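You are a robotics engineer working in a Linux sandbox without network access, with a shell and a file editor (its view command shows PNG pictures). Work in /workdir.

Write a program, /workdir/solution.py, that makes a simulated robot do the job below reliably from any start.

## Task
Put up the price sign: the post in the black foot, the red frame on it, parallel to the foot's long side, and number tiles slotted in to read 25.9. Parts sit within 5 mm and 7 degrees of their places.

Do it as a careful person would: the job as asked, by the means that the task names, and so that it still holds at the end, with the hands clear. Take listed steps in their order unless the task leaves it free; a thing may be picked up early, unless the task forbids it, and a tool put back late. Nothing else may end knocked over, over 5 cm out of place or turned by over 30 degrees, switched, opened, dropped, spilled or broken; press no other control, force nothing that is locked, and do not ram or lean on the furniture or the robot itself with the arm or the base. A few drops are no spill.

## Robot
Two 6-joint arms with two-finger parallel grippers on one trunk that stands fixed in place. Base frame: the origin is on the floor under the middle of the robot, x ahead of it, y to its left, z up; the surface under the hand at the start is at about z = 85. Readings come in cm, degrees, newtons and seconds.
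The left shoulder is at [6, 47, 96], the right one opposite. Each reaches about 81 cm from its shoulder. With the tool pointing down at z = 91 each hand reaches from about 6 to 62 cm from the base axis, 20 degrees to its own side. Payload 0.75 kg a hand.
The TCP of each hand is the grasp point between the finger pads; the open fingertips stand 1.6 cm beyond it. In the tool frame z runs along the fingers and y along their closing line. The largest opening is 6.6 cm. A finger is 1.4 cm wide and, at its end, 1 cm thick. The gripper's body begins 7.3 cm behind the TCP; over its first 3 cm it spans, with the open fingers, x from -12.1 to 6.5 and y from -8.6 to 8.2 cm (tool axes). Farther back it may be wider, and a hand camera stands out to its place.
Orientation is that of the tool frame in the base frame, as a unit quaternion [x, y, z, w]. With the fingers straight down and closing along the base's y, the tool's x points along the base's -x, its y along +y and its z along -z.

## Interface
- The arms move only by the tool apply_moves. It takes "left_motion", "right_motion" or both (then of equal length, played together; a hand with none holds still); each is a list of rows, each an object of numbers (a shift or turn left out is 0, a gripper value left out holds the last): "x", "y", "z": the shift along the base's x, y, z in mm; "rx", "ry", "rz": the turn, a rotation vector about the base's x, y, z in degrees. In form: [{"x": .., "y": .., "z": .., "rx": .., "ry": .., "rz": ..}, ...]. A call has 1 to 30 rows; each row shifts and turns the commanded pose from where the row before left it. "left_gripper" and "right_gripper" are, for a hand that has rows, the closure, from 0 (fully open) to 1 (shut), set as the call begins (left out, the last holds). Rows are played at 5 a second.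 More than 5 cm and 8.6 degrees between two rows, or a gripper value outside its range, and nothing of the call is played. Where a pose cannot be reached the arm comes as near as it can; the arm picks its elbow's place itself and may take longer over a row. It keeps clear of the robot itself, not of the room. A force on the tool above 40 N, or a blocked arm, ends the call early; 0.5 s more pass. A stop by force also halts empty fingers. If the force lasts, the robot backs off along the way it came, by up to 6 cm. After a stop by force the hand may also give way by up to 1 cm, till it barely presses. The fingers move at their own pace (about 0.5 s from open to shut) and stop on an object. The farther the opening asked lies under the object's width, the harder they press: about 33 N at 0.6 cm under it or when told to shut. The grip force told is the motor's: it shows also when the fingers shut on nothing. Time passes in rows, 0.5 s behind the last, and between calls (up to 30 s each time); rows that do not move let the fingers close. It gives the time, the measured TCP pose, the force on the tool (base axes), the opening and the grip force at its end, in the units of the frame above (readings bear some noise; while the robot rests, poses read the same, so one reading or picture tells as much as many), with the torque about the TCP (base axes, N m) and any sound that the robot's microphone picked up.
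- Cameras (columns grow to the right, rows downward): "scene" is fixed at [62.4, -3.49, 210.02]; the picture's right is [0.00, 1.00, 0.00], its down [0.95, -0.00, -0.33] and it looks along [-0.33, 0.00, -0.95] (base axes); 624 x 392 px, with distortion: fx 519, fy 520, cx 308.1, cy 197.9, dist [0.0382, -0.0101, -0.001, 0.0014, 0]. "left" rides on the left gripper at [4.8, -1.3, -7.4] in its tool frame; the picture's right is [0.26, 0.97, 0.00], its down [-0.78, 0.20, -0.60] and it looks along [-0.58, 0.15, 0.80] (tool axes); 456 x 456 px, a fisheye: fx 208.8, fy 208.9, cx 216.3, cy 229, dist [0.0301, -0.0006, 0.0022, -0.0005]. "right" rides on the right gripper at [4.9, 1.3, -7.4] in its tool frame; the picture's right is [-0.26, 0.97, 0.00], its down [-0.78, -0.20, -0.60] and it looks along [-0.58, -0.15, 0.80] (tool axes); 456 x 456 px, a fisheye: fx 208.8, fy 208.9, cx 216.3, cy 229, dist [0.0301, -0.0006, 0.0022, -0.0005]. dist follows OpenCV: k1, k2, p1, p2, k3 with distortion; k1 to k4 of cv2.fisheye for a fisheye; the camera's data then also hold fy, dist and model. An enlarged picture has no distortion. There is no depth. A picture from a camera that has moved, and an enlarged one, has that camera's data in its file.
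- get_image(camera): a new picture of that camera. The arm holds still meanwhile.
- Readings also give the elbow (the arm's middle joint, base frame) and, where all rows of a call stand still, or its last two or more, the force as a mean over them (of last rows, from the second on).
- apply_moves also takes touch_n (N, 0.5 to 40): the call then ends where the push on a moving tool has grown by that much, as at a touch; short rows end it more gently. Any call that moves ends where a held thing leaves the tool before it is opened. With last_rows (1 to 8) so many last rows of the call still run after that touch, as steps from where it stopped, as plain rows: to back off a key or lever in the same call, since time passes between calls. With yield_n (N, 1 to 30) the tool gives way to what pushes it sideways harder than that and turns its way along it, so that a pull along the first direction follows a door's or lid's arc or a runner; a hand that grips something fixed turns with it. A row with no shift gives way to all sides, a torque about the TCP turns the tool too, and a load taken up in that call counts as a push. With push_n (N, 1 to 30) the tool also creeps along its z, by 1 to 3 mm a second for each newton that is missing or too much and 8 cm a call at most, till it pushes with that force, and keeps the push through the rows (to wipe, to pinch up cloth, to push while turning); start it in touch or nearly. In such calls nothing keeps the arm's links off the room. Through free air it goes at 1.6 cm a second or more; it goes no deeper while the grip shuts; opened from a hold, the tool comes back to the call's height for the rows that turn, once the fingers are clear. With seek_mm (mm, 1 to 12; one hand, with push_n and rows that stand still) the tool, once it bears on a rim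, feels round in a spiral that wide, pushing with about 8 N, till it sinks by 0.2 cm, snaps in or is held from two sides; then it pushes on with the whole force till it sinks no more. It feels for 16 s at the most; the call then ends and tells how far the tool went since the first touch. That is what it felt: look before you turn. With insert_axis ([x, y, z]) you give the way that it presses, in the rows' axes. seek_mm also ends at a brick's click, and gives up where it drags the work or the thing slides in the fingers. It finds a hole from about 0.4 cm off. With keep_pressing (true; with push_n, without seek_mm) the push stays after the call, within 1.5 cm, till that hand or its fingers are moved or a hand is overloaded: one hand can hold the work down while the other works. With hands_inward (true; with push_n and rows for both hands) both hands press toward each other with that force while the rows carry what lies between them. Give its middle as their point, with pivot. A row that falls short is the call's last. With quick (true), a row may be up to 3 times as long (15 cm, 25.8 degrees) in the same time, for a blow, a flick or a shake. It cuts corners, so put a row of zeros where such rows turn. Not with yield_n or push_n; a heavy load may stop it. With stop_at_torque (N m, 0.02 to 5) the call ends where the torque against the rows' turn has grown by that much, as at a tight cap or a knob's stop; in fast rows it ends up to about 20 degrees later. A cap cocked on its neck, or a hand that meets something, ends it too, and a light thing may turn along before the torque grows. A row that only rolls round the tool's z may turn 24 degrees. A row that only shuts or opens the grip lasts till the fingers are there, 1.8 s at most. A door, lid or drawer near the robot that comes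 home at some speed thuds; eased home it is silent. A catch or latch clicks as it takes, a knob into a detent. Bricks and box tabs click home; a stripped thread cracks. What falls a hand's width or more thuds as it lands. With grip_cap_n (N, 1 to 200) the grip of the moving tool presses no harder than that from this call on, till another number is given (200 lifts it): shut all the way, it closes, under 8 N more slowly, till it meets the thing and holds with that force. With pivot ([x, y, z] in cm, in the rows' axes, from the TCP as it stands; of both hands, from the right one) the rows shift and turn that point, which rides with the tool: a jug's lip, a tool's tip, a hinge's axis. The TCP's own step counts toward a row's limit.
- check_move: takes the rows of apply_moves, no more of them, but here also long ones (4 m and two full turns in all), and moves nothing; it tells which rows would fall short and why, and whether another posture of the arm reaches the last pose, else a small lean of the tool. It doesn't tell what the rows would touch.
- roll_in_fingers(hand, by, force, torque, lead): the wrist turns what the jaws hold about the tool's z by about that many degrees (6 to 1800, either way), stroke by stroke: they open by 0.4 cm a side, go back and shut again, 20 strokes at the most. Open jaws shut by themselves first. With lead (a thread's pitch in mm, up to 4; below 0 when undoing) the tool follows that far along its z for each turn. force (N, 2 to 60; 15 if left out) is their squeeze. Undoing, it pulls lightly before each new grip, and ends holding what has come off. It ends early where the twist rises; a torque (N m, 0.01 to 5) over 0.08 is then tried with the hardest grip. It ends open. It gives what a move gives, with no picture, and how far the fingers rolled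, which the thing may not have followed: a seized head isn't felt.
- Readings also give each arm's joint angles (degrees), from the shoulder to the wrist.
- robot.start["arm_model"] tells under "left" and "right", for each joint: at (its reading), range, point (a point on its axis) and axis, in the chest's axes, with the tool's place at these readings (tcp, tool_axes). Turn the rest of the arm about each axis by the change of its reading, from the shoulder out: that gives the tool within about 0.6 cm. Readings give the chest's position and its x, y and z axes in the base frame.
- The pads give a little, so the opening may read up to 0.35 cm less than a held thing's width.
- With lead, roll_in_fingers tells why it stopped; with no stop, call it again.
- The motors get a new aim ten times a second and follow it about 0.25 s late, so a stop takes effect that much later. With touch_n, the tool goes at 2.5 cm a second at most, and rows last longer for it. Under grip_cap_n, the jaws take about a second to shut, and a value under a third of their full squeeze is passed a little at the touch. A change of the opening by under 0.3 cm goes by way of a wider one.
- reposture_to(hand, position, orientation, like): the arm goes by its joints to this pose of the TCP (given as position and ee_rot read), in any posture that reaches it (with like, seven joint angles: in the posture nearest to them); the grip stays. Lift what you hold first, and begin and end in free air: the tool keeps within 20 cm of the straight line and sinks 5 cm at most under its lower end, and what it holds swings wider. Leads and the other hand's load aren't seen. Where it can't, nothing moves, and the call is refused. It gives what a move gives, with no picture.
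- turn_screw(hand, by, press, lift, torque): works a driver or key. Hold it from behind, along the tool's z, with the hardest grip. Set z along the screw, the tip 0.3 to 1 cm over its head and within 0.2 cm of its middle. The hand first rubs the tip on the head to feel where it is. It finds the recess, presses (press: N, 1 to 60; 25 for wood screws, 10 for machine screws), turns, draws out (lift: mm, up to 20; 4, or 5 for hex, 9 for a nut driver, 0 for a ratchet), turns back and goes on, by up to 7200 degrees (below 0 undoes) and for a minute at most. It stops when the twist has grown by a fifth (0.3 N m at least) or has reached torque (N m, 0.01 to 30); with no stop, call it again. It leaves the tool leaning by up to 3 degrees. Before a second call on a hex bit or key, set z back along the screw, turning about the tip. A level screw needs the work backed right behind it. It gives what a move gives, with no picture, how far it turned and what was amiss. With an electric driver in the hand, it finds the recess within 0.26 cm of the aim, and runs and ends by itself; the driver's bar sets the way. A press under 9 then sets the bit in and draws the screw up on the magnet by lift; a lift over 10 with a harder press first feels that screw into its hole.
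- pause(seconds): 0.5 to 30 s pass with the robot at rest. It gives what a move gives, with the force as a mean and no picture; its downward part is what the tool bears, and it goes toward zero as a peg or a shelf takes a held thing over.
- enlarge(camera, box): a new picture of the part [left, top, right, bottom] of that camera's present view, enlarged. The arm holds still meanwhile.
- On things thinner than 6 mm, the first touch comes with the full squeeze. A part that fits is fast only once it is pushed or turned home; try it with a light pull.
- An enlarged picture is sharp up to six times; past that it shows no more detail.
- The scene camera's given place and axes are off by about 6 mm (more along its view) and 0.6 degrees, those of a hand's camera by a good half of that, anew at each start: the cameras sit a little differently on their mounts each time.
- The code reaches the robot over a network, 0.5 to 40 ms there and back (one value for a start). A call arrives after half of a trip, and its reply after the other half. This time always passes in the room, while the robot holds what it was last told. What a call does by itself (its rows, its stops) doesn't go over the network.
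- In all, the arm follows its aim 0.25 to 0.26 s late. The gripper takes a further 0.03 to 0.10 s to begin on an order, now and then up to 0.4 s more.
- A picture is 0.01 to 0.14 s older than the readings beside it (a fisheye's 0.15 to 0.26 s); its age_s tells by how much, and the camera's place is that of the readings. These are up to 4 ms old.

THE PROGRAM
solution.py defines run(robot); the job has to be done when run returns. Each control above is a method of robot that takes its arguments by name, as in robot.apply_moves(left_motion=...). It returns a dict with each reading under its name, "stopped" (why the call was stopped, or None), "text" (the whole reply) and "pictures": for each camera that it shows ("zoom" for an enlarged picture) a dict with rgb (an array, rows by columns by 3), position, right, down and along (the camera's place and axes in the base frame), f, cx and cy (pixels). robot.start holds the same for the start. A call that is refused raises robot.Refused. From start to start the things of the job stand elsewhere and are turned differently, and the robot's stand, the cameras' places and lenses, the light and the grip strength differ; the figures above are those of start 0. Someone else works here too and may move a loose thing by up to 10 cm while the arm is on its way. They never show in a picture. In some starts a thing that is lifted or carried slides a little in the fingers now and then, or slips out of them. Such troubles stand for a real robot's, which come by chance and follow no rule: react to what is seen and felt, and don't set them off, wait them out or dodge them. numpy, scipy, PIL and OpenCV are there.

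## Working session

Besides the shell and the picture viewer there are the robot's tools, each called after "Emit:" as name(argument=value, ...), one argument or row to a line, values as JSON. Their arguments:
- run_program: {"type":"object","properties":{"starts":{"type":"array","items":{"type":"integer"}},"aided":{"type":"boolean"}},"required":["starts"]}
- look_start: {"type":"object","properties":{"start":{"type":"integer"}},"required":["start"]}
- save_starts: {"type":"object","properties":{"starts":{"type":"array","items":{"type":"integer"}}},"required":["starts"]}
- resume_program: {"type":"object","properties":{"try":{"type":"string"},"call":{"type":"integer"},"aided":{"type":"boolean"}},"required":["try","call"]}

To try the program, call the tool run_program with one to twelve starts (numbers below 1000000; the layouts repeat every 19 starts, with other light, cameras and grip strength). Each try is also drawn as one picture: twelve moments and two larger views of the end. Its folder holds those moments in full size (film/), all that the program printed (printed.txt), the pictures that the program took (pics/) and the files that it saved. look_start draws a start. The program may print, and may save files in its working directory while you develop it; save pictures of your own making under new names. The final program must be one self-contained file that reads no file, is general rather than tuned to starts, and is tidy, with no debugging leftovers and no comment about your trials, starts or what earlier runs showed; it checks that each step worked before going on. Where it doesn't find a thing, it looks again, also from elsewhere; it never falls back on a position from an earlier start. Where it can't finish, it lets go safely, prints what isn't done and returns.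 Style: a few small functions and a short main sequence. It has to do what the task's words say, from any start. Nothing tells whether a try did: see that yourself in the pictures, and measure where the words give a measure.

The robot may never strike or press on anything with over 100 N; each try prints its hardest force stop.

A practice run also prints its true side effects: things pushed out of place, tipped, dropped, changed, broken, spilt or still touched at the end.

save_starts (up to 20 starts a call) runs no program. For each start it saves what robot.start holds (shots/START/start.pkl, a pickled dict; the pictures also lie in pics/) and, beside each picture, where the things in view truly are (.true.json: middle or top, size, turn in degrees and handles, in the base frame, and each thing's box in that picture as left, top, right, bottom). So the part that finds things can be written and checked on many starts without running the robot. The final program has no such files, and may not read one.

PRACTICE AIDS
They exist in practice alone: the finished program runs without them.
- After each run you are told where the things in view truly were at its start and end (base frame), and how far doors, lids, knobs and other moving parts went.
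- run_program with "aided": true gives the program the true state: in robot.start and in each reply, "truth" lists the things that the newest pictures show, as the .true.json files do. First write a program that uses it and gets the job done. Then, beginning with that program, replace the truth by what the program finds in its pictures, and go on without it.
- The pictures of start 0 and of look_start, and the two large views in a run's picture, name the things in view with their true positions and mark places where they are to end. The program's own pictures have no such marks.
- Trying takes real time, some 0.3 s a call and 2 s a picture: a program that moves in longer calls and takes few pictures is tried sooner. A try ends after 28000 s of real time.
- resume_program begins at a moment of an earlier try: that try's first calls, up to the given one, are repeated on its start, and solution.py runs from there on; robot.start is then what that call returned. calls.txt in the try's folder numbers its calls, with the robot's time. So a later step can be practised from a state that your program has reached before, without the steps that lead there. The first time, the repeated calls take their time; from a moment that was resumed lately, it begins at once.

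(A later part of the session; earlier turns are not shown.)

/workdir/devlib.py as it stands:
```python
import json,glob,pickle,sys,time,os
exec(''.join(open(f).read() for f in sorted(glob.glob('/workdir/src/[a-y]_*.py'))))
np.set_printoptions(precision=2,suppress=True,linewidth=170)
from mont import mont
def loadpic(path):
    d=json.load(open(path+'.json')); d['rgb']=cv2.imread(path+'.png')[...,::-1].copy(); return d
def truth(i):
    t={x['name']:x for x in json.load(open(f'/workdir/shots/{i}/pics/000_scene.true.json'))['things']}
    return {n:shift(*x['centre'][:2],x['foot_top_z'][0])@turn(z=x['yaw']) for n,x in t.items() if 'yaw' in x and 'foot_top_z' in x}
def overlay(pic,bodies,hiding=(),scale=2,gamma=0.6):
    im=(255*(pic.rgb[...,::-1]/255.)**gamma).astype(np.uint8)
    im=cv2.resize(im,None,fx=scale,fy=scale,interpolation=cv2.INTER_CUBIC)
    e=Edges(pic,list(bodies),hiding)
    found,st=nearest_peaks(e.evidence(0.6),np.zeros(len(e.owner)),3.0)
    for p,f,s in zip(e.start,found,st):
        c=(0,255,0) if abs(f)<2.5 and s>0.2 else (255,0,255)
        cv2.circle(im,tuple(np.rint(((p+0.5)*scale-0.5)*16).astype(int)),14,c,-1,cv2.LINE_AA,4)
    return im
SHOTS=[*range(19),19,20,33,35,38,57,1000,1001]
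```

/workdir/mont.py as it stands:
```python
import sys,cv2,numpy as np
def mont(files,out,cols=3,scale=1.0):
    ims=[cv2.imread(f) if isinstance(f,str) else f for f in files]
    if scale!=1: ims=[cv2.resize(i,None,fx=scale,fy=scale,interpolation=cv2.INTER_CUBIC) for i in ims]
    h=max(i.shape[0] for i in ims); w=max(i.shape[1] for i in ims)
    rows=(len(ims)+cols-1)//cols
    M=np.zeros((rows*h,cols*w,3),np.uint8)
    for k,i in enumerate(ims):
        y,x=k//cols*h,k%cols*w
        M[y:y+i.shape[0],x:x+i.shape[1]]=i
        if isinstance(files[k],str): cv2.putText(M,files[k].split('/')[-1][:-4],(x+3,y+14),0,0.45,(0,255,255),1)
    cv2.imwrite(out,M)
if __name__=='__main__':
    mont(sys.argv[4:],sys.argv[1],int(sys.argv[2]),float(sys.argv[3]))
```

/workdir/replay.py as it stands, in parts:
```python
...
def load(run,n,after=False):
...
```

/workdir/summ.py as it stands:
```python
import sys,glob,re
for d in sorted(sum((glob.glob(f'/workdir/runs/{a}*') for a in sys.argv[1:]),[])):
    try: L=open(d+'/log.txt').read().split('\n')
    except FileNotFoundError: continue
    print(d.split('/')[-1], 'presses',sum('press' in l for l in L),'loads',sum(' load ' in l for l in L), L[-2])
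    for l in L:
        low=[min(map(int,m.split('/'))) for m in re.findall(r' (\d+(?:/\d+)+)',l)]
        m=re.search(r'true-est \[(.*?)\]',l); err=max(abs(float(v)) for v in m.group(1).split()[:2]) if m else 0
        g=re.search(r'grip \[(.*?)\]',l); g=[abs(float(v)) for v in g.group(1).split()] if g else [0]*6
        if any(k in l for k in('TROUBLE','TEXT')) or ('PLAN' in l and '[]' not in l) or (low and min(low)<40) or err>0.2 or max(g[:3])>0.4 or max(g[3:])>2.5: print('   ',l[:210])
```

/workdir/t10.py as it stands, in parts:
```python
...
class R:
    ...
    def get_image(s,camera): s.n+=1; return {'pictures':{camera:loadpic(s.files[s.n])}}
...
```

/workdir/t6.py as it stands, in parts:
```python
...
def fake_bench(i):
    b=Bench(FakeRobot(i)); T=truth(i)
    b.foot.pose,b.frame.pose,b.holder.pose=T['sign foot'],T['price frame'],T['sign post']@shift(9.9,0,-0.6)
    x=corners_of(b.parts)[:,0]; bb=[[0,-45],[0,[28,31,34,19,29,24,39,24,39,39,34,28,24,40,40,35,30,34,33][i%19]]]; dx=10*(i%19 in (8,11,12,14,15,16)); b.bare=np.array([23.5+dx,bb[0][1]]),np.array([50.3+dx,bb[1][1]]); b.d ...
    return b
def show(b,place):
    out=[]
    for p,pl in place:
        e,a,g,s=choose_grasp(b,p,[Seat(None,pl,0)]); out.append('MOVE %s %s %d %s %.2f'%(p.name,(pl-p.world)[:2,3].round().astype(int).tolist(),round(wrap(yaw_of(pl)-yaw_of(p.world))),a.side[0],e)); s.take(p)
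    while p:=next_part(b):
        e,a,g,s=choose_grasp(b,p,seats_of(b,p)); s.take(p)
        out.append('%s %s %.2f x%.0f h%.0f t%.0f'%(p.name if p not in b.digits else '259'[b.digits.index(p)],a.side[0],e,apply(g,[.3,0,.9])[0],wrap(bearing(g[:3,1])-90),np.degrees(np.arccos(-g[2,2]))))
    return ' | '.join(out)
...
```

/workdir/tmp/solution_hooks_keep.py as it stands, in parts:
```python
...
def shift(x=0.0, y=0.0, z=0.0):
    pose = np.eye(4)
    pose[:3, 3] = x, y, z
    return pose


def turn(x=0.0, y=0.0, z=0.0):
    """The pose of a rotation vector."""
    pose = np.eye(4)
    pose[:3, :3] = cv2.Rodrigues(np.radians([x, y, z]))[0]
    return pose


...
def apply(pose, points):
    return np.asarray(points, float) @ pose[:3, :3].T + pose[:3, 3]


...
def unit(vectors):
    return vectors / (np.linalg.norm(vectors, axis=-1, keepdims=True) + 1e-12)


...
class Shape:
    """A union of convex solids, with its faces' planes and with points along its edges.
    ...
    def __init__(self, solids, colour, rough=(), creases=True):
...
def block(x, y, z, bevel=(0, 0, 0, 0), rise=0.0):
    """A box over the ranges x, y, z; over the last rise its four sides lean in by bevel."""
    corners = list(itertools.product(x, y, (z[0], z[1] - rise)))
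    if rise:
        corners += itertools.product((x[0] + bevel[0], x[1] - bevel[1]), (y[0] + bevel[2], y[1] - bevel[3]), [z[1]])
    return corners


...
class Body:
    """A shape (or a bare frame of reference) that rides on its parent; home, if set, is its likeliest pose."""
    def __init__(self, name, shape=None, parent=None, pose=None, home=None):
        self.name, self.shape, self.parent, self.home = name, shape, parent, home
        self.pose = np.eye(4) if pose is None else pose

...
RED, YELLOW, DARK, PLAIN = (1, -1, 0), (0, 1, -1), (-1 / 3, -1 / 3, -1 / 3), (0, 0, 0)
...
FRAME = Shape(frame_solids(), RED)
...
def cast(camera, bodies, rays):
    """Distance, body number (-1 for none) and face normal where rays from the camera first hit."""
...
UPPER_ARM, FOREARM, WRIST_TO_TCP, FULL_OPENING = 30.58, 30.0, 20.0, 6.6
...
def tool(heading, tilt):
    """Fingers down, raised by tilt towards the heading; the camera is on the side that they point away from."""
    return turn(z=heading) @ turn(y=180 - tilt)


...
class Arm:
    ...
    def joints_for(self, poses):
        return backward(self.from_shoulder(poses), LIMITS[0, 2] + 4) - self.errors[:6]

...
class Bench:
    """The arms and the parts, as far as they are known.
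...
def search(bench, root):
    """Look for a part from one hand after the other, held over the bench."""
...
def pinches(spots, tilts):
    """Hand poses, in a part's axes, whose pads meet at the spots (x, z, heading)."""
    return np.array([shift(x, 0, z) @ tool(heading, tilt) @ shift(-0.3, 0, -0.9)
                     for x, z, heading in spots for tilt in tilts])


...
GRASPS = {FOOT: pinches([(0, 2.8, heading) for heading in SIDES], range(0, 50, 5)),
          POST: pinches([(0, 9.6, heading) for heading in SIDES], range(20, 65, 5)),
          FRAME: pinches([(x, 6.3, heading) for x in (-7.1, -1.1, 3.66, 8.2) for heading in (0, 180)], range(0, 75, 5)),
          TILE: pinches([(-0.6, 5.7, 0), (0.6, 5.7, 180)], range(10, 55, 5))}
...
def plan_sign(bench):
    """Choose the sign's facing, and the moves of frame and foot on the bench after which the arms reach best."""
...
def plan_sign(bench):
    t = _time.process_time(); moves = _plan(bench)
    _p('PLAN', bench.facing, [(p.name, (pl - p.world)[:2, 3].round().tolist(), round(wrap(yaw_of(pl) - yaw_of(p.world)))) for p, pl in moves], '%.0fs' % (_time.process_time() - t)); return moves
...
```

View /workdir/tmp/m.jpg

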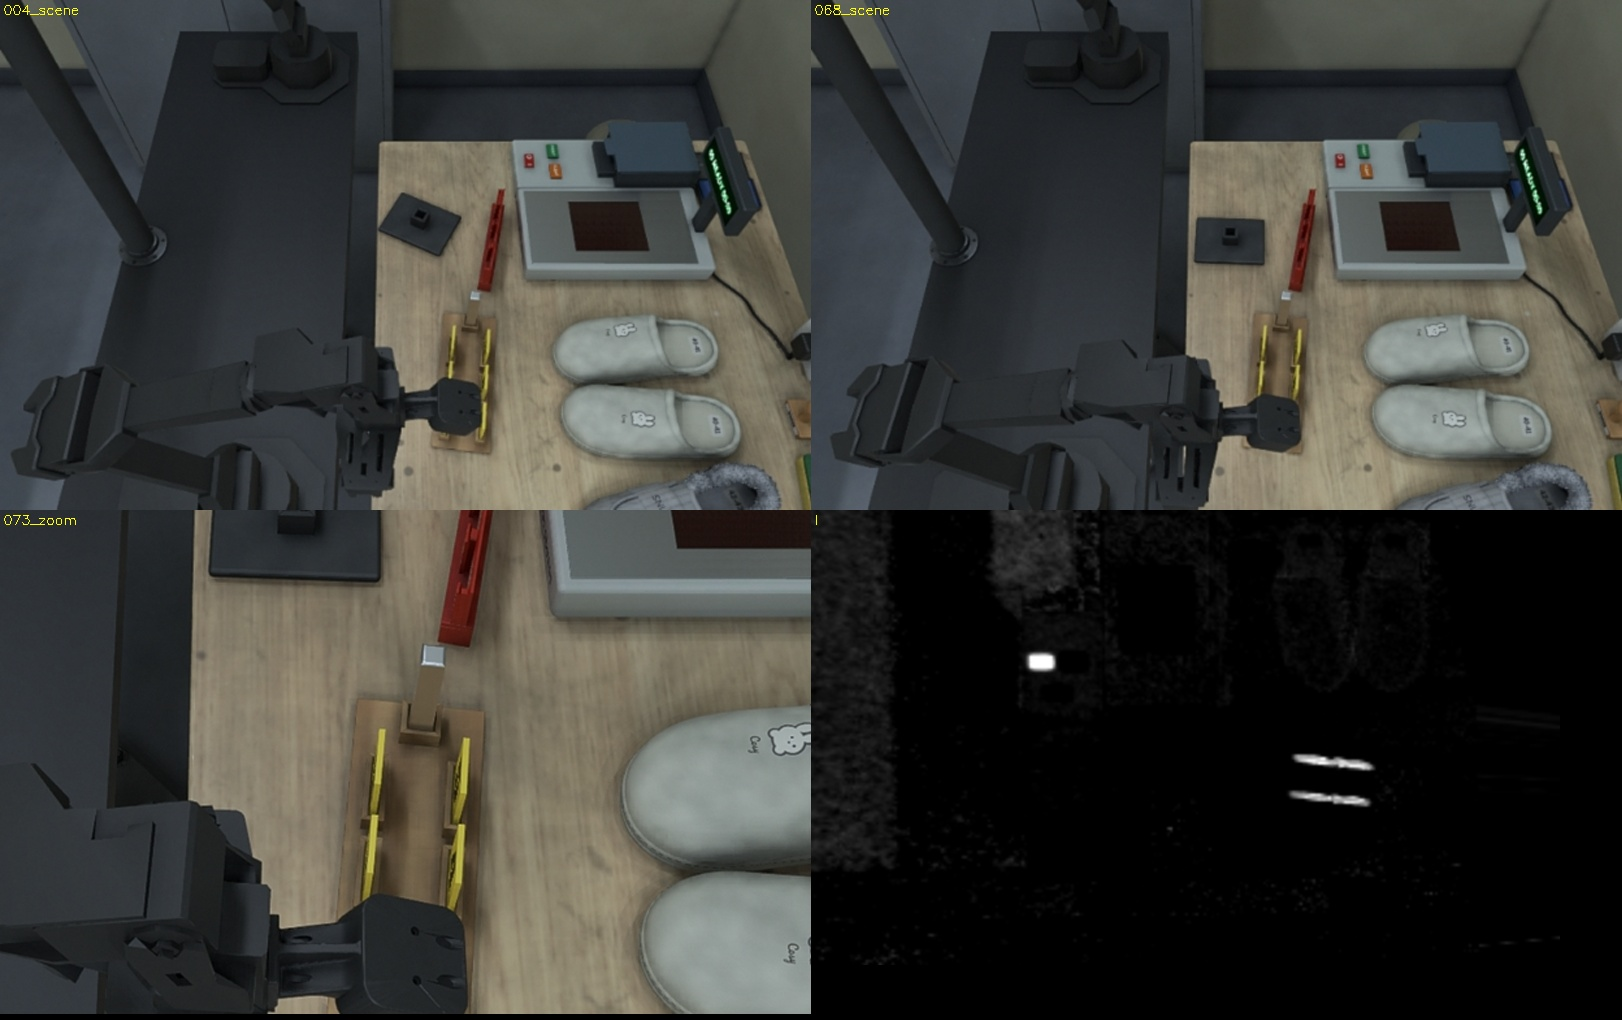

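```bash
cd /workdir && python - <<'E'
import glob,json,re,numpy as np
seen={}
for f in glob.glob('runs/*/pics/000_scene.json')+glob.glob('shots/*/pics/000_scene.json'):
    m=re.search(r'start(\d+)|shots/(\d+)',f); s=int(m.group(1) or m.group(2))
    d=json.load(open(f)); seen[s]=(d['position'],d['along'],d['f'])
for s in sorted(seen,key=lambda s:(s%19,s)): print(s%19,s,np.round(seen[s][0]),np.round(seen[s][1],2),round(seen[s][2]))
E
cat layouts.py | head -30; cat t27.py; cat t25.py; cat par.sh
```

```text
0 0 [ 62.  -3. 210.] [-0.33  0.   -0.95] 519
0 19 [ 47. -19. 177.] [-0.21  0.22 -0.95] 418
0 38 [ 42. -19. 178.] [-0.18  0.22 -0.96] 385
0 57 [ 42. -40. 209.] [-0.12  0.32 -0.94] 519
0 114 [ 55.   4. 175.] [-0.33 -0.1  -0.94] 519
1 1 [ 41. -21. 180.] [-0.12  0.17 -0.98] 468
1 20 [ 57.  24. 211.] [-0.21 -0.24 -0.95] 519
1 115 [  3.  -5. 179.] [ 0.31  0.06 -0.95] 519
2 2 [ 40. -11. 183.] [-0.09  0.14 -0.99] 357
2 116 [ 46. -25. 179.] [-0.18  0.27 -0.95] 363
3 3 [ 53.  -7. 182.] [-0.22 -0.1  -0.97] 519
3 117 [ 37. -35. 182.] [-0.05  0.26 -0.97] 356
4 4 [ 54. -15. 178.] [-0.29  0.16 -0.94] 470
4 118 [ 57. -15. 177.] [-0.35  0.16 -0.92] 458
5 5 [ 42.  -8. 179.] [-0.17 -0.05 -0.98] 519
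5 100 [ 53.   1. 174.] [-0.28 -0.14 -0.95] 519
5 119 [ -4. -13. 174.] [ 0.44  0.04 -0.9 ] 519
6 6 [ 39. -11. 181.] [-0.12  0.16 -0.98] 385
6 101 [ 44.  13. 181.] [-0.2  -0.11 -0.97] 519
6 120 [ 65. -24. 209.] [-0.3   0.22 -0.93] 519
7 7 [ 18. -36. 215.] [ 0.05  0.21 -0.98] 519
7 102 [ 42. -23. 216.] [-0.11  0.15 -0.98] 519
7 121 [ 28. -69. 190.] [-0.01  0.54 -0.84] 519
8 8 [ 47.  13. 177.] [-0.16 -0.12 -0.98] 407
8 103 [ 38.  -8. 196.] [-0.01  0.09 -1.  ] 506
8 122 [ 27. -16. 177.] [ 0.12  0.24 -0.96] 417
9 9 [ 48. -39. 207.] [-0.16  0.31 -0.94] 519
9 104 [ 47.  -5. 176.] [-0.28 -0.02 -0.96] 511
9 123 [ 53.  -0. 174.] [-0.34 -0.08 -0.94] 519
10 10 [ 29. -15. 182.] [-0.02  0.16 -0.99] 389
10 105 [ 41. -20. 180.] [-0.1   0.24 -0.96] 373
10 124 [ 52.   8. 179.] [-0.29 -0.09 -0.95] 519
11 11 [ 56. -32. 198.] [-0.15  0.23 -0.96] 427
11 106 [ 44. -11. 198.] [-0.04  0.06 -1.  ] 406
11 125 [ 57. -32. 198.] [-0.16  0.23 -0.96] 428
12 12 [ 53. -49. 190.] [-0.25  0.21 -0.95] 436
12 107 [ 72. -24. 187.] [-0.38 -0.02 -0.92] 512
12 126 [ 45. -15. 185.] [-0.01  0.02 -1.  ] 412
12 1000 [ 70. -40. 187.] [-0.39  0.1  -0.91] 506
13 13 [ 46.  21. 176.] [-0.24 -0.22 -0.94] 519
13 108 [ 49.  20. 212.] [-0.19 -0.16 -0.97] 519
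13 127 [ -1. -14. 193.] [ 0.27 -0.05 -0.96] 503
13 1001 [  2. -11. 194.] [ 0.23 -0.07 -0.97] 519
14 14 [ 35. -14. 176.] [-0.06  0.17 -0.98] 408
14 33 [ 47. -13. 193.] [-0.11  0.15 -0.98] 519
14 109 [ 54.   3. 188.] [-0.19 -0.06 -0.98] 519
15 15 [ 43. -50. 195.] [-0.08  0.42 -0.91] 519
15 110 [ 34. -45. 196.] [-0.01  0.38 -0.92] 519
16 16 [ 52. -18. 199.] [-0.12  0.16 -0.98] 447
16 35 [ 65. -22. 197.] [-0.24  0.2  -0.95] 489
16 111 [ 23. -41. 197.] [ 0.14  0.36 -0.92] 515
17 17 [ 53. -12. 177.] [-0.29  0.11 -0.95] 478
17 112 [ 44. -29. 197.] [-0.11  0.25 -0.96] 471
18 18 [ 58.  33. 210.] [-0.24 -0.25 -0.94] 519
18 113 [ 53. -25. 177.] [-0.21  0.31 -0.93] 362
import json,numpy as np
def layout(i):
    t={x['name']:x for x in json.load(open(f'/workdir/shots/{i}/pics/000_scene.true.json'))['things']}
    g=lambda n:(np.array(t[n]['centre']),t[n]['yaw'])
    return dict(foot=g('sign foot'),post=g('sign post'),frame=g('price frame'),t2=g('number two tile'),t5=g('number five tile'),t9=g('number nine tile'))
from t6 import *
for i in range(int(sys.argv[1]),19,2):
    b=fake_bench(i)
    try: place=plan_sign(b)
    except Trouble as e: print(i,e); continue
    s=show(b,place).split(' | ')
    import re
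    print(i,b.facing,[x for x in s if 'MOVE' in x],'max %.2f'%max(float(re.search(r' [lr] (\d\.\d\d)',x).group(1)) for x in s),'edge %.1f'%(corners_of([b.foot])[:,0].min()-b.bare[0][0]),flush=True)
from t6 import *
import devlib
G=Bench.__init__.__globals__
LOG=[]
def setj(arm,j):
    arm.joints=arm.aims=np.array(j); arm.model.pose=arm.pose_at(arm.joints,arm.errors)
def play(arm,path,stride=4):
    other=B.other(arm); worst=np.inf; worst_p=np.inf
    for j in np.clip(path,*LIMITS):
        setj(arm,j)
        mine=arm.bodies+([arm.held] if arm.held else []); theirs=other.bodies+([other.held] if other.held else [])
        if np.linalg.norm((arm.hand.world-other.hand.world)[:3,3])<40: worst=min(worst,min(gap_between(a,b) for a in mine for b in theirs))
    LOG.append((worst,arm.side,sys._getframe(2).f_code.co_name,sys._getframe(3).f_code.co_name))
def set_opening(arm,o):
    arm.opening=o if o else arm.width-0.1
    for f,p in zip(arm.fingers,finger_poses(arm.opening)): f.pose=p
Arm.play=play; Arm.set_opening=set_opening; Arm.rest=lambda a:None
Arm.come_down=lambda arm,goal,**k: arm.play([arm.joints_for(goal)])
Arm.sink=lambda arm,h: (arm.lift(-h,stride=9),0)[1]
G['look']=G['look_at_load']=lambda *a:None; G['is_seated']=lambda *a:True; G['find']=lambda *a:None; G['bare_patch']=lambda *a:None
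_see=go_and_see; SEEN=[]
def go_and_see(bench,arms,point,headings,tilts):
    arm=_see(bench,arms,point,headings,tilts); w=arm.hand.world
    SEEN.append('%.0f/%.0f/%.1f'%(min(abs(wrap(bearing(w[:3,1])-90-h)) for h in headings),np.linalg.norm(w[:3,3]-point),arm.strain(w))); return arm
G['go_and_see']=go_and_see
Camera.whole=lambda c:None
for i in range(int(sys.argv[1]),19,2):
  for rep in range(int(os.environ.get('REPS',1))):
    B=fake_bench(i); LOG.clear(); SEEN.clear(); t=time.time()
    if rep:
        r=np.random.default_rng(rep*100+i); B.foot.pose=shift(*r.uniform(-1.5,1.5,2))@B.foot.pose@turn(z=r.uniform(-8,8))
    try:
        survey(B)
        while next_part(B): add_part(B)
        withdraw(B)
    except Trouble as e: print('TROUBLE',e)
    print(i,'%.0fs'%(time.time()-t),['%.1f%s %s'%(g,s[0],a[:4]) for g,s,a,b in LOG if g<2.0],*SEEN,flush=True)
#!/bin/sh
s=$1; shift
OMP_NUM_THREADS=1 python $s 0 "$@" & OMP_NUM_THREADS=1 python $s 1 "$@"; wait
```

```bash
cd /workdir && cat t6.py; cat > solution.py <<'E'
def run(robot):
    s = robot.start
    for k in ('right_position','right_gripper_width','right_grip_force','right_force'): print(k, s.get(k))
    for i in range(3):
        r = robot.pause(seconds=0.5); print(r['right_gripper_width'], r['right_grip_force'])
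    r = robot.apply_moves(left_motion=[{'x': 0.0}]*3, left_gripper=1.0); print('left shut', r['left_gripper_width'], r['left_grip_force'])
    for i in range(3):
        r = robot.pause(seconds=0.5); print(r['left_gripper_width'], r['left_grip_force'])
    robot.get_image(camera='right')
E
```

```text
from devlib import *
class FakeRobot:
    def __init__(s,i): s.start=pickle.load(open(f'/workdir/shots/{i}/start.pkl','rb'))
def fake_bench(i):
    b=Bench(FakeRobot(i)); T=truth(i)
    b.foot.pose,b.frame.pose,b.holder.pose=T['sign foot'],T['price frame'],T['sign post']@shift(9.9,0,-0.6)
    x=corners_of(b.parts)[:,0]; bb=[[0,-45],[0,[28,31,34,19,29,24,39,24,39,39,34,28,24,40,40,35,30,34,33][i%19]]]; dx=10*(i%19 in (8,11,12,14,15,16)); b.bare=np.array([23.5+dx,bb[0][1]]),np.array([50.3+dx,bb[1][1]]); b.digits=[b.tiles[k] for k in (2,3,5)]
    return b
def show(b,place):
    out=[]
    for p,pl in place:
        e,a,g,s=choose_grasp(b,p,[Seat(None,pl,0)]); out.append('MOVE %s %s %d %s %.2f'%(p.name,(pl-p.world)[:2,3].round().astype(int).tolist(),round(wrap(yaw_of(pl)-yaw_of(p.world))),a.side[0],e)); s.take(p)
    while p:=next_part(b):
        e,a,g,s=choose_grasp(b,p,seats_of(b,p)); s.take(p)
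        out.append('%s %s %.2f x%.0f h%.0f t%.0f'%(p.name if p not in b.digits else '259'[b.digits.index(p)],a.side[0],e,apply(g,[.3,0,.9])[0],wrap(bearing(g[:3,1])-90),np.degrees(np.arccos(-g[2,2]))))
    return ' | '.join(out)
if __name__=='__main__':
  for i in map(int,sys.argv[1:]) if sys.argv[1:] else range(19):
    b=fake_bench(i); t=time.time(); f=b.foot.pose
    try: place=plan_sign(b)
    except Trouble as e: print(i,e); continue
    print(i,'%.0fs'%(time.time()-t),b.facing,'y%d'%b.bare[1][1],show(b,place))
```

Emit:
resume_program(
  try="038_start126",
  call=118,
  aided=true,
)

```text
start 126: the program ran to its end; ended at 283 s after 8 calls; force stops 0; side effects: sign frame is still touched; picture: runs/040_start126/film.png
truly, at the start (base frame, cm): sign foot middle [41.6, -8.3, 86.9], turned -101.0 degrees; sign post middle [54.0, -26.1, 91.1], turned -96.0 degrees; price frame middle [45.9, 6.0, 88.8], turned -179.0 degrees; number two tile middle [49.5, -43.8, 88.9], turned -96.0 degrees; number five tile middle [56.3, -32.0, 88.9], turned -96.0 degrees; number nine tile middle [55.1, -44.3, 88.9], turned -96.0 degrees; number eight tile middle [50.7, -31.4, 88.9], turned -96.0 degrees; number one tile middle [50.1, -37.6, 88.9], turned -96.0 degrees; tile holder middle [53.1, -35.9, 86.2], turned -96.0 degrees; number four tile middle [55.7, -38.1, 88.9], turned -96.0 degrees; power switch middle [62.7, 10.5, 90.0], turned to 10.0 degrees (shut -10.0, open 10.0); left bench drawer middle [52.2, -31.2, 69.1], slid to 0.0 (shut 0.0, open 38.0); right-foot cream plush mule middle [77.0, -27.6, 88.8], turned -87.0 degrees; clear key middle [67.5, 8.0, 89.9], slid to -0.0 (shut 0.0, open 0.3); print key middle [67.5, 13.0,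 89.9], slid to -0.0 (shut 0.0, open 0.3); left-foot cream plush mule middle [77.0, -39.9, 88.7], turned -93.0 degrees
truly, at the end (base frame, cm): sign foot middle [41.6, -8.3, 86.9], turned -101.0 degrees; sign post middle [41.5, -8.1, 91.7], turned -11.0 degrees; price frame middle [41.5, -7.2, 102.0], turned -99.0 degrees; number two tile middle [49.5, -43.8, 88.9], turned -95.0 degrees; number five tile middle [56.2, -32.0, 88.9], turned -96.0 degrees; number nine tile middle [55.0, -44.3, 88.9], turned -95.0 degrees; number eight tile middle [50.7, -31.4, 88.9], turned -96.0 degrees; number one tile middle [50.1, -37.6, 88.9], turned -96.0 degrees; tile holder middle [53.0, -35.9, 86.2], turned -96.0 degrees; number four tile middle [55.6, -38.1, 88.9], turned -96.0 degrees; power switch middle [62.7, 10.5, 90.0], turned to 10.0 degrees (shut -10.0, open 10.0); left bench drawer middle [52.2, -31.2, 69.1], slid to 0.0 (shut 0.0, open 38.0); clear key middle [67.5, 8.0, 89.9], slid to -0.0 (shut 0.0, open 0.3); right-foot cream plush mule middle [77.0, -27.6, 88.8], turned -87.0 degrees; print key middle [67.5, 13.0, 89.9], slid to -0.0 (shut 0.0, open 0.3); price station middle [76.5, 1.5, 95.7], turned -90.0 degrees
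truly, parts that move: power switch turns from -10 (shut) to 10 (open) degrees: 10 at the start, 10 to 10 on the way, 10 at the end; left bench drawer slides from 0 (shut) to 380 (open) mm: 0 at the start, 0 to 0 on the way, 0 at the end; clear key slides from 0 (shut) to 3 (open) mm: -0 at the start, -0 to -0 on the way, -0 at the end; print key slides from 0 (shut) to 3 (open) mm: -0 at the start, -0 to -0 on the way, -0 at the end; printer lid turns from 0 (shut) to 105 (open) degrees: -0 at the start, -0 to -0 on the way, -0 at the end
right_position [40.62, -17.2, 103.54]
right_gripper_width 0.21
right_grip_force 21.7
right_force [0.4, -1.8, 6.8]
0.21 22.0
0.21 22.1
0.21 21.9
left shut 0.01 16.8
0.01 17.1
0.01 17.1
0.01 16.5
```

```bash
cd /workdir && cp tmp/solution_hooks_keep.py solution.py && cat devlib.py | head -20; cat > t29.py <<'E'
from t6 import *
import re
G=Bench.__init__.__globals__
Z=float(sys.argv[2]); XS=eval(sys.argv[3])
GRASPS[FRAME]=pinches([(x, Z, heading) for x in XS for heading in (0, 180)], range(0, 75, 5))
for i in range(int(sys.argv[1]),19,2):
    b=fake_bench(i); t=time.time()
    try: place=plan_sign(b)
    except Trouble as e: print(i,e); continue
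    t=time.time()-t
    s=show(b,place).split(' | ')
    print(i,'%.0fs'%t,b.facing,[x for x in s if 'MOVE' in x or x.startswith('frame')],'max %.2f'%max(float(re.search(r' [lr] (\d\.\d\d)',x).group(1)) for x in s),flush=True)
E
echo base; ./par.sh t29.py 6.3 "(-7.1,-1.1,3.66,8.2)" | sort -n; echo deep; ./par.sh t29.py 5.3 "(-7.1,-1.1,3.66,8.2)" | sort -n
```

```text
import json,glob,pickle,sys,time,os
exec(''.join(open(f).read() for f in sorted(glob.glob('/workdir/src/[a-y]_*.py'))))
np.set_printoptions(precision=2,suppress=True,linewidth=170)
from mont import mont
def loadpic(path):
    d=json.load(open(path+'.json')); d['rgb']=cv2.imread(path+'.png')[...,::-1].copy(); return d
def truth(i):
    t={x['name']:x for x in json.load(open(f'/workdir/shots/{i}/pics/000_scene.true.json'))['things']}
    return {n:shift(*x['centre'][:2],x['foot_top_z'][0])@turn(z=x['yaw']) for n,x in t.items() if 'yaw' in x and 'foot_top_z' in x}
def overlay(pic,bodies,hiding=(),scale=2,gamma=0.6):
    im=(255*(pic.rgb[...,::-1]/255.)**gamma).astype(np.uint8)
    im=cv2.resize(im,None,fx=scale,fy=scale,interpolation=cv2.INTER_CUBIC)
    e=Edges(pic,list(bodies),hiding)
    found,st=nearest_peaks(e.evidence(0.6),np.zeros(len(e.owner)),3.0)
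    for p,f,s in zip(e.start,found,st):
        c=(0,255,0) if abs(f)<2.5 and s>0.2 else (255,0,255)
        cv2.circle(im,tuple(np.rint(((p+0.5)*scale-0.5)*16).astype(int)),14,c,-1,cv2.LINE_AA,4)
    return im
SHOTS=[*range(19),19,20,33,35,38,57,1000,1001]
base
0 0s 180 ['frame l 0.02 x-1 h0 t30'] max 0.10
1 1s 180 ['MOVE foot [0, 0] 26 r 0.00', 'frame l 0.19 x-7 h0 t50'] max 0.19
2 0s 180 ['frame l 0.13 x-7 h0 t30'] max 0.17
3 1s 180 ['frame r 0.09 x-1 h0 t50'] max 0.09
4 3s 180 ['MOVE foot [-2, -3] 13 l 0.00', 'frame l 0.35 x4 h-180 t45'] max 0.35
5 0s 0 ['frame r 0.13 x4 h-180 t45'] max 0.42
6 5s 180 ['MOVE foot [-7, -4] 0 l 0.00', 'frame l 0.34 x-7 h-180 t0'] max 0.34
7 2s 180 ['MOVE foot [0, -4] 26 l 0.00', 'frame r 0.14 x4 h-180 t45'] max 0.57
8 17s 180 ['MOVE frame [-12, 0] 90 l 0.01', 'MOVE foot [-2, -3] -26 l 0.00', 'frame r 0.39 x8 h-180 t50'] max 0.41
9 0s 0 ['MOVE foot [0, 0] -26 l 0.00', 'frame l 0.08 x-1 h0 t40'] max 0.27
10 3s 180 ['MOVE foot [-3, -2] -26 r 0.00', 'frame l 0.02 x-1 h0 t30'] max 0.77
11 5s 180 ['MOVE frame [0, 0] 60 l 0.02', 'frame r 0.23 x8 h-180 t60'] max 0.68
12 0s 0 ['frame r 0.33 x8 h-180 t70'] max 0.33
13 4s 0 ['MOVE foot [-3, 2] 65 l 0.00', 'frame l 0.10 x-1 h0 t30'] max 0.26
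14 12s 180 ['MOVE frame [0, 12] 0 l 0.01', 'MOVE foot [-10, -6] -85 l 0.00', 'frame l 0.11 x-1 h0 t45'] max 0.25
15 3s 0 ['MOVE foot [-2, -3] 26 l 0.33', 'frame r 0.48 x8 h-180 t45'] max 0.48
16 15s 180 ['MOVE foot [-8, 0] 45 l 0.04', 'frame l 0.18 x-7 h0 t50'] max 0.26
17 2s 180 ['MOVE foot [-3, -2] 13 r 0.00', 'frame l 0.25 x4 h-180 t70'] max 0.25
18 1s 0 ['MOVE foot [-2, -3] 0 l 0.00', 'frame l 0.22 x4 h-180 t70'] max 0.22
deep
0 0s 180 ['frame l 0.02 x-1 h0 t30'] max 0.10
1 1s 180 ['MOVE foot [0, 0] 26 r 0.00', 'frame l 0.18 x-7 h0 t50'] max 0.18
2 0s 180 ['frame l 0.15 x-7 h0 t25'] max 0.17
3 1s 180 ['frame r 0.12 x-7 h0 t30'] max 0.12
4 4s 180 ['MOVE foot [-3, -2] 13 r 0.00', 'frame l 0.19 x4 h-180 t40'] max 0.41
5 0s 0 ['frame r 0.12 x4 h-180 t45'] max 0.42
6 4s 180 ['MOVE foot [-7, -4] 0 l 0.00', 'frame l 0.29 x-7 h-180 t0'] max 0.29
7 2s 180 ['MOVE foot [0, -4] 26 l 0.00', 'frame r 0.13 x4 h-180 t45'] max 0.57
8 17s 180 ['MOVE frame [0, 0] -150 l 0.12', 'MOVE foot [-2, -3] -13 l 0.00', 'frame l 0.25 x-7 h0 t60'] max 0.58
9 1s 0 ['MOVE foot [0, 0] -26 l 0.00', 'frame r 0.08 x4 h-180 t35'] max 0.27
10 4s 180 ['MOVE foot [-3, -2] -26 r 0.00', 'frame l 0.02 x-1 h0 t30'] max 0.77
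11 6s 180 ['MOVE frame [0, 0] 60 l 0.02', 'frame r 0.23 x8 h-180 t60'] max 0.68
12 0s 0 ['frame r 0.36 x8 h-180 t60'] max 0.36
13 6s 0 ['MOVE foot [-3, 2] 65 l 0.00', 'frame l 0.10 x-1 h0 t30'] max 0.26
14 13s 180 ['MOVE frame [0, 12] 0 l 0.01', 'MOVE foot [-10, -6] -85 l 0.00', 'frame l 0.11 x-1 h0 t40'] max 0.25
15 3s 0 ['MOVE foot [0, -4] 26 l 0.33', 'frame r 0.43 x8 h-180 t45'] max 0.43
16 18s 180 ['MOVE foot [-8, 0] 45 l 0.04', 'frame l 0.18 x-7 h0 t50'] max 0.26
17 2s 180 ['MOVE foot [-3, -2] 13 r 0.00', 'frame l 0.28 x4 h-180 t60'] max 0.28
18 2s 0 ['MOVE foot [-2, -3] 0 l 0.00', 'frame l 0.22 x4 h-180 t60'] max 0.22
```

```bash
cd /workdir && grep -n -A14 -B6 "LEFT\|left the tool" runs/031_start100/log.txt | cut -c1-200 | head -50; python summ.py 031 | grep -v load | cut -c1-170 | head -50
```

```text
47-[208 402s]   press (0.05 -0.17 5.19|4) (0.06 -0.22 3.97|3) (-0.00 -0.25 2.95|3) (-0.05 -0.21 1.86|3) (-0.19 -0.21 0.86|4) (-0.35 -0.27 0.80|8)
48-[218 418s] s025 load tile off [-0.04  0.01  1.08 -0.00 -0.67 -0.03] grip [ 0.00 -0.00  0.26  0.10  0.85 -0.09] 85/74/63/86 48/70/64/79 true-est [ 0.20 -0.05 -0.90] yaw 0 tilts 2 0
49-[222 429s]   press (0.07 -0.00 5.31|3) (-0.20 -0.02 5.27|9)
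50-[230 437s] s026 load tile off [-0.00 -0.26  1.26 -0.40 -0.05  0.30] grip [-0.01 -0.00  0.27 -0.04  0.67 -0.02] 85/86/61/90 37/63/57/71 true-est [ 0.15 -0.01 -0.89] yaw -0 tilts 2 0
51-[238 458s]   press (-0.18 -0.00 5.19|3) (-0.15 -0.09 4.20|3) (-0.16 -0.00 2.75|1) (-0.15 -0.03 1.85|3) (-0.37 -0.04 0.89|4) (-0.57 -0.24 0.82|8)
52-[239 461s] TROUBLE the tile does not go in
53:[244 472s] TEXT stopped in row 11 (right hand): the held thing left the tool; the commanded pose is now the measured one ['heard: thud, thud', 'stopped in row 11 (right hand): the held thing left t
54:[244 472s] TROUBLE the right arm stopped: stopped in row 11 (right hand): the held thing left the tool; the commanded pose is now the measured one
55-[244 472s] s027 survey ('foot', [31.1, -1.4], 172) ('frame', [31.1, -1.6], 171) ('holder', [38.5, -28.1], -86) [ 22.40 -40.28  49.60  26.80]
56-[251 479s] s028 survey ('foot', [31.2, -1.4], 172) ('frame', [31.2, -1.5], 171) ('holder', [38.5, -28.1], -86) [ 22.40 -40.28  49.60  26.80]
57-[251 479s] GRASP tile right x 0.6 heading -180 tilt 50 strain 0.05
58-[256 493s] s029 look right holder [-0.00  0.27 -0.04  0.04  0.14  0.11] 76/56
59-[260 500s] s030 look right holder [-0.01  0.22  0.06  0.06  0.10 -0.00] 76/68
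60-[263 508s] TROUBLE the fingers missed the tile
61-[271 518s] s031 survey ('foot', [31.2, -1.4], 172) ('frame', [31.2, -1.5], 171) ('holder', [38.5, -28.1], -86) [ 22.40 -40.28  49.60  26.80]
62-[271 518s] GRASP tile right x 0.6 heading -180 tilt 50 strain 0.05
63-[276 532s] s032 look right holder [-0.02  0.23 -0.02  0.04  0.17  0.15] 76/55
64-[280 538s] s033 look right holder [-0.02  0.18  0.03  0.04  0.15  0.06] 74/64
65-[283 546s] TROUBLE the fingers missed the tile
66-[291 557s] s034 survey ('foot', [31.2, -1.4], 172) ('frame', [31.2, -1.5], 171) ('holder', [38.5, -28.1], -86) [ 22.40 -40.28  49.60  26.80]
67-[291 557s] GRASP tile right x 0.6 heading -180 tilt 50 strain 0.05
68-[296 569s] s035 look right holder [-0.03  0.17 -0.05  0.04  0.12 -0.02] 77/51
    [239 461s] TROUBLE the tile does not go in
    [244 472s] TEXT stopped in row 11 (right hand): the held thing left the tool; the commanded pose is now the measured one ['heard: thud, thud', 'stopped in row 11 (rig
    [244 472s] TROUBLE the right arm stopped: stopped in row 11 (right hand): the held thing left the tool; the commanded pose is now the measured one
    [263 508s] TROUBLE the fingers missed the tile
    [283 546s] TROUBLE the fingers missed the tile
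    [303 584s] TROUBLE the fingers missed the tile
    [323 626s] TROUBLE the fingers missed the tile
    [323 626s] TROUBLE too many setbacks
    [37 69s] PLAN 0 [('foot', [-7.0, -4.0], 0)] 5s
    [124 233s] TEXT stopped in row 1 (left hand): the held thing left the tool; the commanded pose is now the measured one ['stopped in row 1 (left hand): the held thing 
    [124 233s] TROUBLE the left arm stopped: stopped in row 1 (left hand): the held thing left the tool; the commanded pose is now the measured one
    [226 425s]   inspect tile [0.62 0.57 0.02] true-est [-0.03 -0.24 -0.11] yaw -0 tilts 3 0
    [34 67s] PLAN 180 [('foot', [0.0, -4.0], 26)] 3s
    [43 87s] TROUBLE the foot is not where it was
    [53 100s] PLAN 180 [('foot', [0.0, 0.0], 13)] 1s
    [34 66s] PLAN 180 [('foot', [-4.0, 0.0], -13)] 13s
    [56 119s] PLAN 180 [('foot', [-4.0, 0.0], 0)] 10s
    [319 623s] s039 look left foot [ 0.01  0.04 -0.15 -0.04 -0.10  0.20] 82/12
    [319 623s]   inspect tile [0.07 0.57 0.14] true-est [ 0.18  0.22 -0.03] yaw -1 tilts 0 0
    [37 67s] PLAN 180 [('foot', [0.0, 0.0], -26)] 1s
    [181 344s] s026 look left foot [-0.11 -0.07 -0.18  0.01 -0.06  0.38] 83/24
    [181 344s]   inspect tile [0.58 0.98 0.09] true-est [-0.02  0.23 -0.02] yaw 2 tilts 2 0
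    [222 422s]   inspect tile [0.39 0.99 0.13] true-est [ 0.04  0.22 -0.06] yaw 0 tilts 0 0
    [34 64s] PLAN 180 [('foot', [0.0, 0.0], -65)] 4s
    [34 67s] PLAN 0 [('frame', [0.0, 0.0], 60)] 6s
    [187 366s]   inspect tile [0.94 0.94 0.03] true-est [ 0.01 -0.26 -0.00] yaw 2 tilts 2 0
    [236 466s]   inspect tile [0.94 0.94 0.03] true-est [-0.07 -0.24 -0.07] yaw 1 tilts 2 0
    [34 68s] PLAN 180 [('foot', [-4.0, 0.0], 65)] 4s
    [37 70s] PLAN 180 [('frame', [0.0, 12.0], 0), ('foot', [-10.0, -6.0], -85)] 10s
    [34 65s] PLAN 180 [('foot', [0.0, -4.0], 26)] 4s
    [44 85s] s009 look left foot [-0.22  0.10 -0.11 -0.64 -0.09  0.55] 15/86
    [100 198s] s016 look right frame [ 0.12 -0.01 -0.02 -0.42  0.06 -0.03] 64/0
    [34 65s] PLAN 180 [('foot', [-7.0, -4.0], 45)] 16s
    [42 96s] TROUBLE the foot is not where it was
    [52 108s] PLAN 180 [('foot', [-7.0, -4.0], 45)] 15s
    [256 533s] s033 look left foot [-0.05 -0.01 -0.24 -0.02 -0.14 -0.08] 83/13
```

```bash
cd /workdir && grep -n -B6 -A8 "not seen" runs/038_start116/log.txt | cut -c1-200; grep -n -B8 -A6 "frame is not where" runs/038_start119/log.txt | cut -c1-200
```

```text
20-[53 110s]   see left aside 31 tilt 60 dist 21 strain 0.54
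21-[58 110s] s013 load post off [-0.32 -0.17  3.51 -0.52  1.03  1.07] grip [ 0.07 -0.02  0.01 -0.37  0.11  0.24] 78/98/95/90 82/96/89/96 true-est [ 0.01 -0.03 -0.01] yaw 1 tilts 1 0
22-[66 123s] s014 load post off [ 0.11  0.01  1.26  0.14 -0.10 -0.17] grip [ 0.08 -0.01 -0.01 -0.34  0.05  0.32] 72/100/97/96 84/100/92/97 true-est [ 0.01 -0.00 -0.06] yaw 1 tilts 0 0
23-[73 139s]   press (-0.07 -0.02 3.01|3) (-0.04 -0.03 2.02|2) (-0.01 -0.01 0.81|2) (-0.02 0.04 0.05|7) (0.02 0.24 0.02|10)
24-[78 144s] s015 look left foot [ 0.39 -0.19  0.11  0.44 -0.30  0.31] 86/93
25-[78 144s]   seated post True share 0.89 height 0.64 true-est [ 0.04  0.20 -0.64] yaw 2 tilts 0 0
26:[78 144s] TROUBLE the post is not seen in its place
27-[86 161s] s016 find foot scene [38.44  0.52 87.08] x [0.06 1.00 0.00] z [0.00 0.00 1.00] 98 [38.8, 0.5, 86.9] 86.0 0
28-[88 161s] s017 find frame scene [39.61 21.53 90.58] x [ 0.68 -0.73  0.00] z [0.00 0.00 1.00] 99 [39.4, 22.1, 88.8] -47.0 0
29-[89 161s] s018 find holder scene [ 38.03 -24.80  86.36] x [ 0.15 -0.99  0.00] z [0.00 0.00 1.00] 99 [38.3, -24.7, 86.2] -82.0 0
30-[91 174s]   see left aside 1 tilt 50 dist 16 strain 0.46
31-[94 175s] s019 look left foot [ 0.34 -0.32 -0.34 -0.54 -0.34 -0.24] 93/93
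32-[94 175s]   seated post True share 0.95 height 0.00 true-est [-0.01  0.10  0.00] yaw 1 tilts 0 0
33-[95 181s] PLAN 180 [] 0s
34-[95 181s] GRASP frame left x -7.1 heading 0 tilt 30  strain 0.36
3-[6 7s] s003 find holder scene [ 39.85 -29.39  86.36] x [ 0.07 -1.00  0.00] z [0.00 0.00 1.00] 97 [39.2, -29.1, 86.2] -86.0 0
4-[8 21s]   see left aside 0 tilt 30 dist 16 strain 0.00
5-[10 21s] s004 mount left [ 4.86 -1.20 -7.12] ['1.00', '0.94', '0.93']
6-[13 22s] s005 look left foot [-0.31  0.34 -0.04  0.98 -2.67 -2.24] 89/82
7-[16 33s]   see right aside 0 tilt 30 dist 17 strain 0.00
8-[18 33s] s006 mount right [ 4.73  1.32 -7.29] ['1.00', '0.97', '0.98']
9-[21 34s] s007 look right foot [-0.52  0.15  0.11  0.24 -2.36  0.74] 100/94
10-[24 46s]   see left aside 1 tilt 35 dist 16 strain 0.28
11:[26 47s] TROUBLE the frame is not where it was
12-[26 47s] s008 look left frame [0.00 0.00 0.00 0.00 0.00 0.00] 30
13-[29 49s] s009 look left frame [-1.28  0.29  0.30 -0.67  0.87 -0.96] 91/100
14-[32 60s]   see right aside 0 tilt 35 dist 16 strain 0.12
15-[35 61s] s010 look right holder [ 0.05 -0.03  0.01  0.16  0.84  0.19] 84/95
16-[36 66s] PLAN 0 [] 0s
17-[36 66s] GRASP post right x 0.0 heading 90 tilt 30  strain 0.00
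```

```bash
cd /workdir && cat > t30.py <<'E'
from t6 import *
import re
cams={}
for f in glob.glob('runs/*/pics/000_scene.json')+glob.glob('shots/*/pics/000_scene.json'):
    m=re.search(r'start(\d+)|shots/(\d+)',f); cams[int(m.group(1) or m.group(2))]=np.array(json.load(open(f))['position'])
extra=[np.array(p) for p in [(28,-75,185),(20,-70,180),(45,-70,180),(5,-45,180),(0,-60,185),(28,50,185),(10,40,185),(45,55,180)]]
HAND=Shape([block((-12.1,0),(-4,4),(-13,-7.3)),block((-3.5,3.5),(-8.6,8.6),(-12,-7.3)),block((3,6.8),(-3.6,3.6),(-11,-6.4)),block((-4,4),(-4,4),(-24,-12)),block((-1.5,1.5),(-5,5),(-7.3,1.6))],DARK)
LINK=Shape([block((-3.5,3.5),(-3.5,3.5),(-3,33))],DARK)
def arm_bodies(arm,goal):
    j=arm.joints_for(goal); up=arm.shoulder@turn(z=j[0])@turn(y=j[1]); fore=up@shift(z=UPPER_ARM)@turn(y=j[2])
    return [Body('h',HAND,pose=goal),Body('u',LINK,pose=up),Body('f',LINK,pose=fore)],j
B=[fake_bench(i) for i in range(19)]
for x,y,z,h,t in [(25,47,115,0,0),(25,47,115,90,0),(20,47,115,90,0),(20,47,112,0,0),(20,47,112,90,0),(18,47,110,90,0),(18,52,110,90,0),(20,52,112,60,0),(16,47,110,90,0),(16,47,110,0,0)]:
    bodies=[]
    for arm,s in zip(B[0].arms,(1,-1)):
        b,j=arm_bodies(arm,shift(x,s*y,z)@tool(s*h,t)); bodies+=b
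    out=[]
    for cs in (list(cams.values()),extra):
        hid=[]
        for b in B:
            pts=np.vstack([apply(p.world,p.shape.points[::40]) for p in b.parts])
            for c in cs:
                d,w,_=cast(Body('c',pose=shift(*c)),bodies,unit(pts-c)); hid.append((w>=0).mean())
        hid=np.array(hid); out.append('any %.3f  >10%% %.3f max %.2f'%((hid>0).mean(),(hid>0.1).mean(),hid.max()))
    print((x,y,z,h,t),j.round(),*out,sep=' | ')
E
python t30.py
```

```text
(25, 47, 115, 0, 0) | [  0. -18.  89.   0. 109.   0.] | any 0.021  >10% 0.009 max 0.33 | any 0.480  >10% 0.368 max 0.50
(25, 47, 115, 90, 0) | [  0. -18.  89.  -0. 109.  90.] | any 0.013  >10% 0.005 max 0.31 | any 0.401  >10% 0.276 max 0.50
(20, 47, 115, 90, 0) | [  0. -27.  94.  -0. 113.  90.] | any 0.001  >10% 0.000 max 0.03 | any 0.257  >10% 0.118 max 0.46
(20, 47, 112, 0, 0) | [  0. -28. 101.   0. 108.   0.] | any 0.009  >10% 0.001 max 0.12 | any 0.355  >10% 0.184 max 0.42
(20, 47, 112, 90, 0) | [  0. -28. 101.  -0. 108.  90.] | any 0.001  >10% 0.000 max 0.02 | any 0.217  >10% 0.112 max 0.41
(18, 47, 110, 90, 0) | [  0. -33. 107.  -0. 106.  90.] | any 0.000  >10% 0.000 max 0.00 | any 0.145  >10% 0.059 max 0.21
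(18, 52, 110, 90, 0) | [-23. -31. 106.  -0. 105.  67.] | any 0.000  >10% 0.000 max 0.00 | any 0.053  >10% 0.007 max 0.11
(20, 52, 112, 60, 0) | [-20. -27. 100.  -0. 107.  40.] | any 0.001  >10% 0.000 max 0.00 | any 0.125  >10% 0.020 max 0.24
(16, 47, 110, 90, 0) | [  0. -37. 108.  -0. 109.  90.] | any 0.000  >10% 0.000 max 0.00 | any 0.112  >10% 0.026 max 0.21
(16, 47, 110, 0, 0) | [  0. -37. 108.   0. 109.   0.] | any 0.001  >10% 0.000 max 0.01 | any 0.164  >10% 0.053 max 0.23
```

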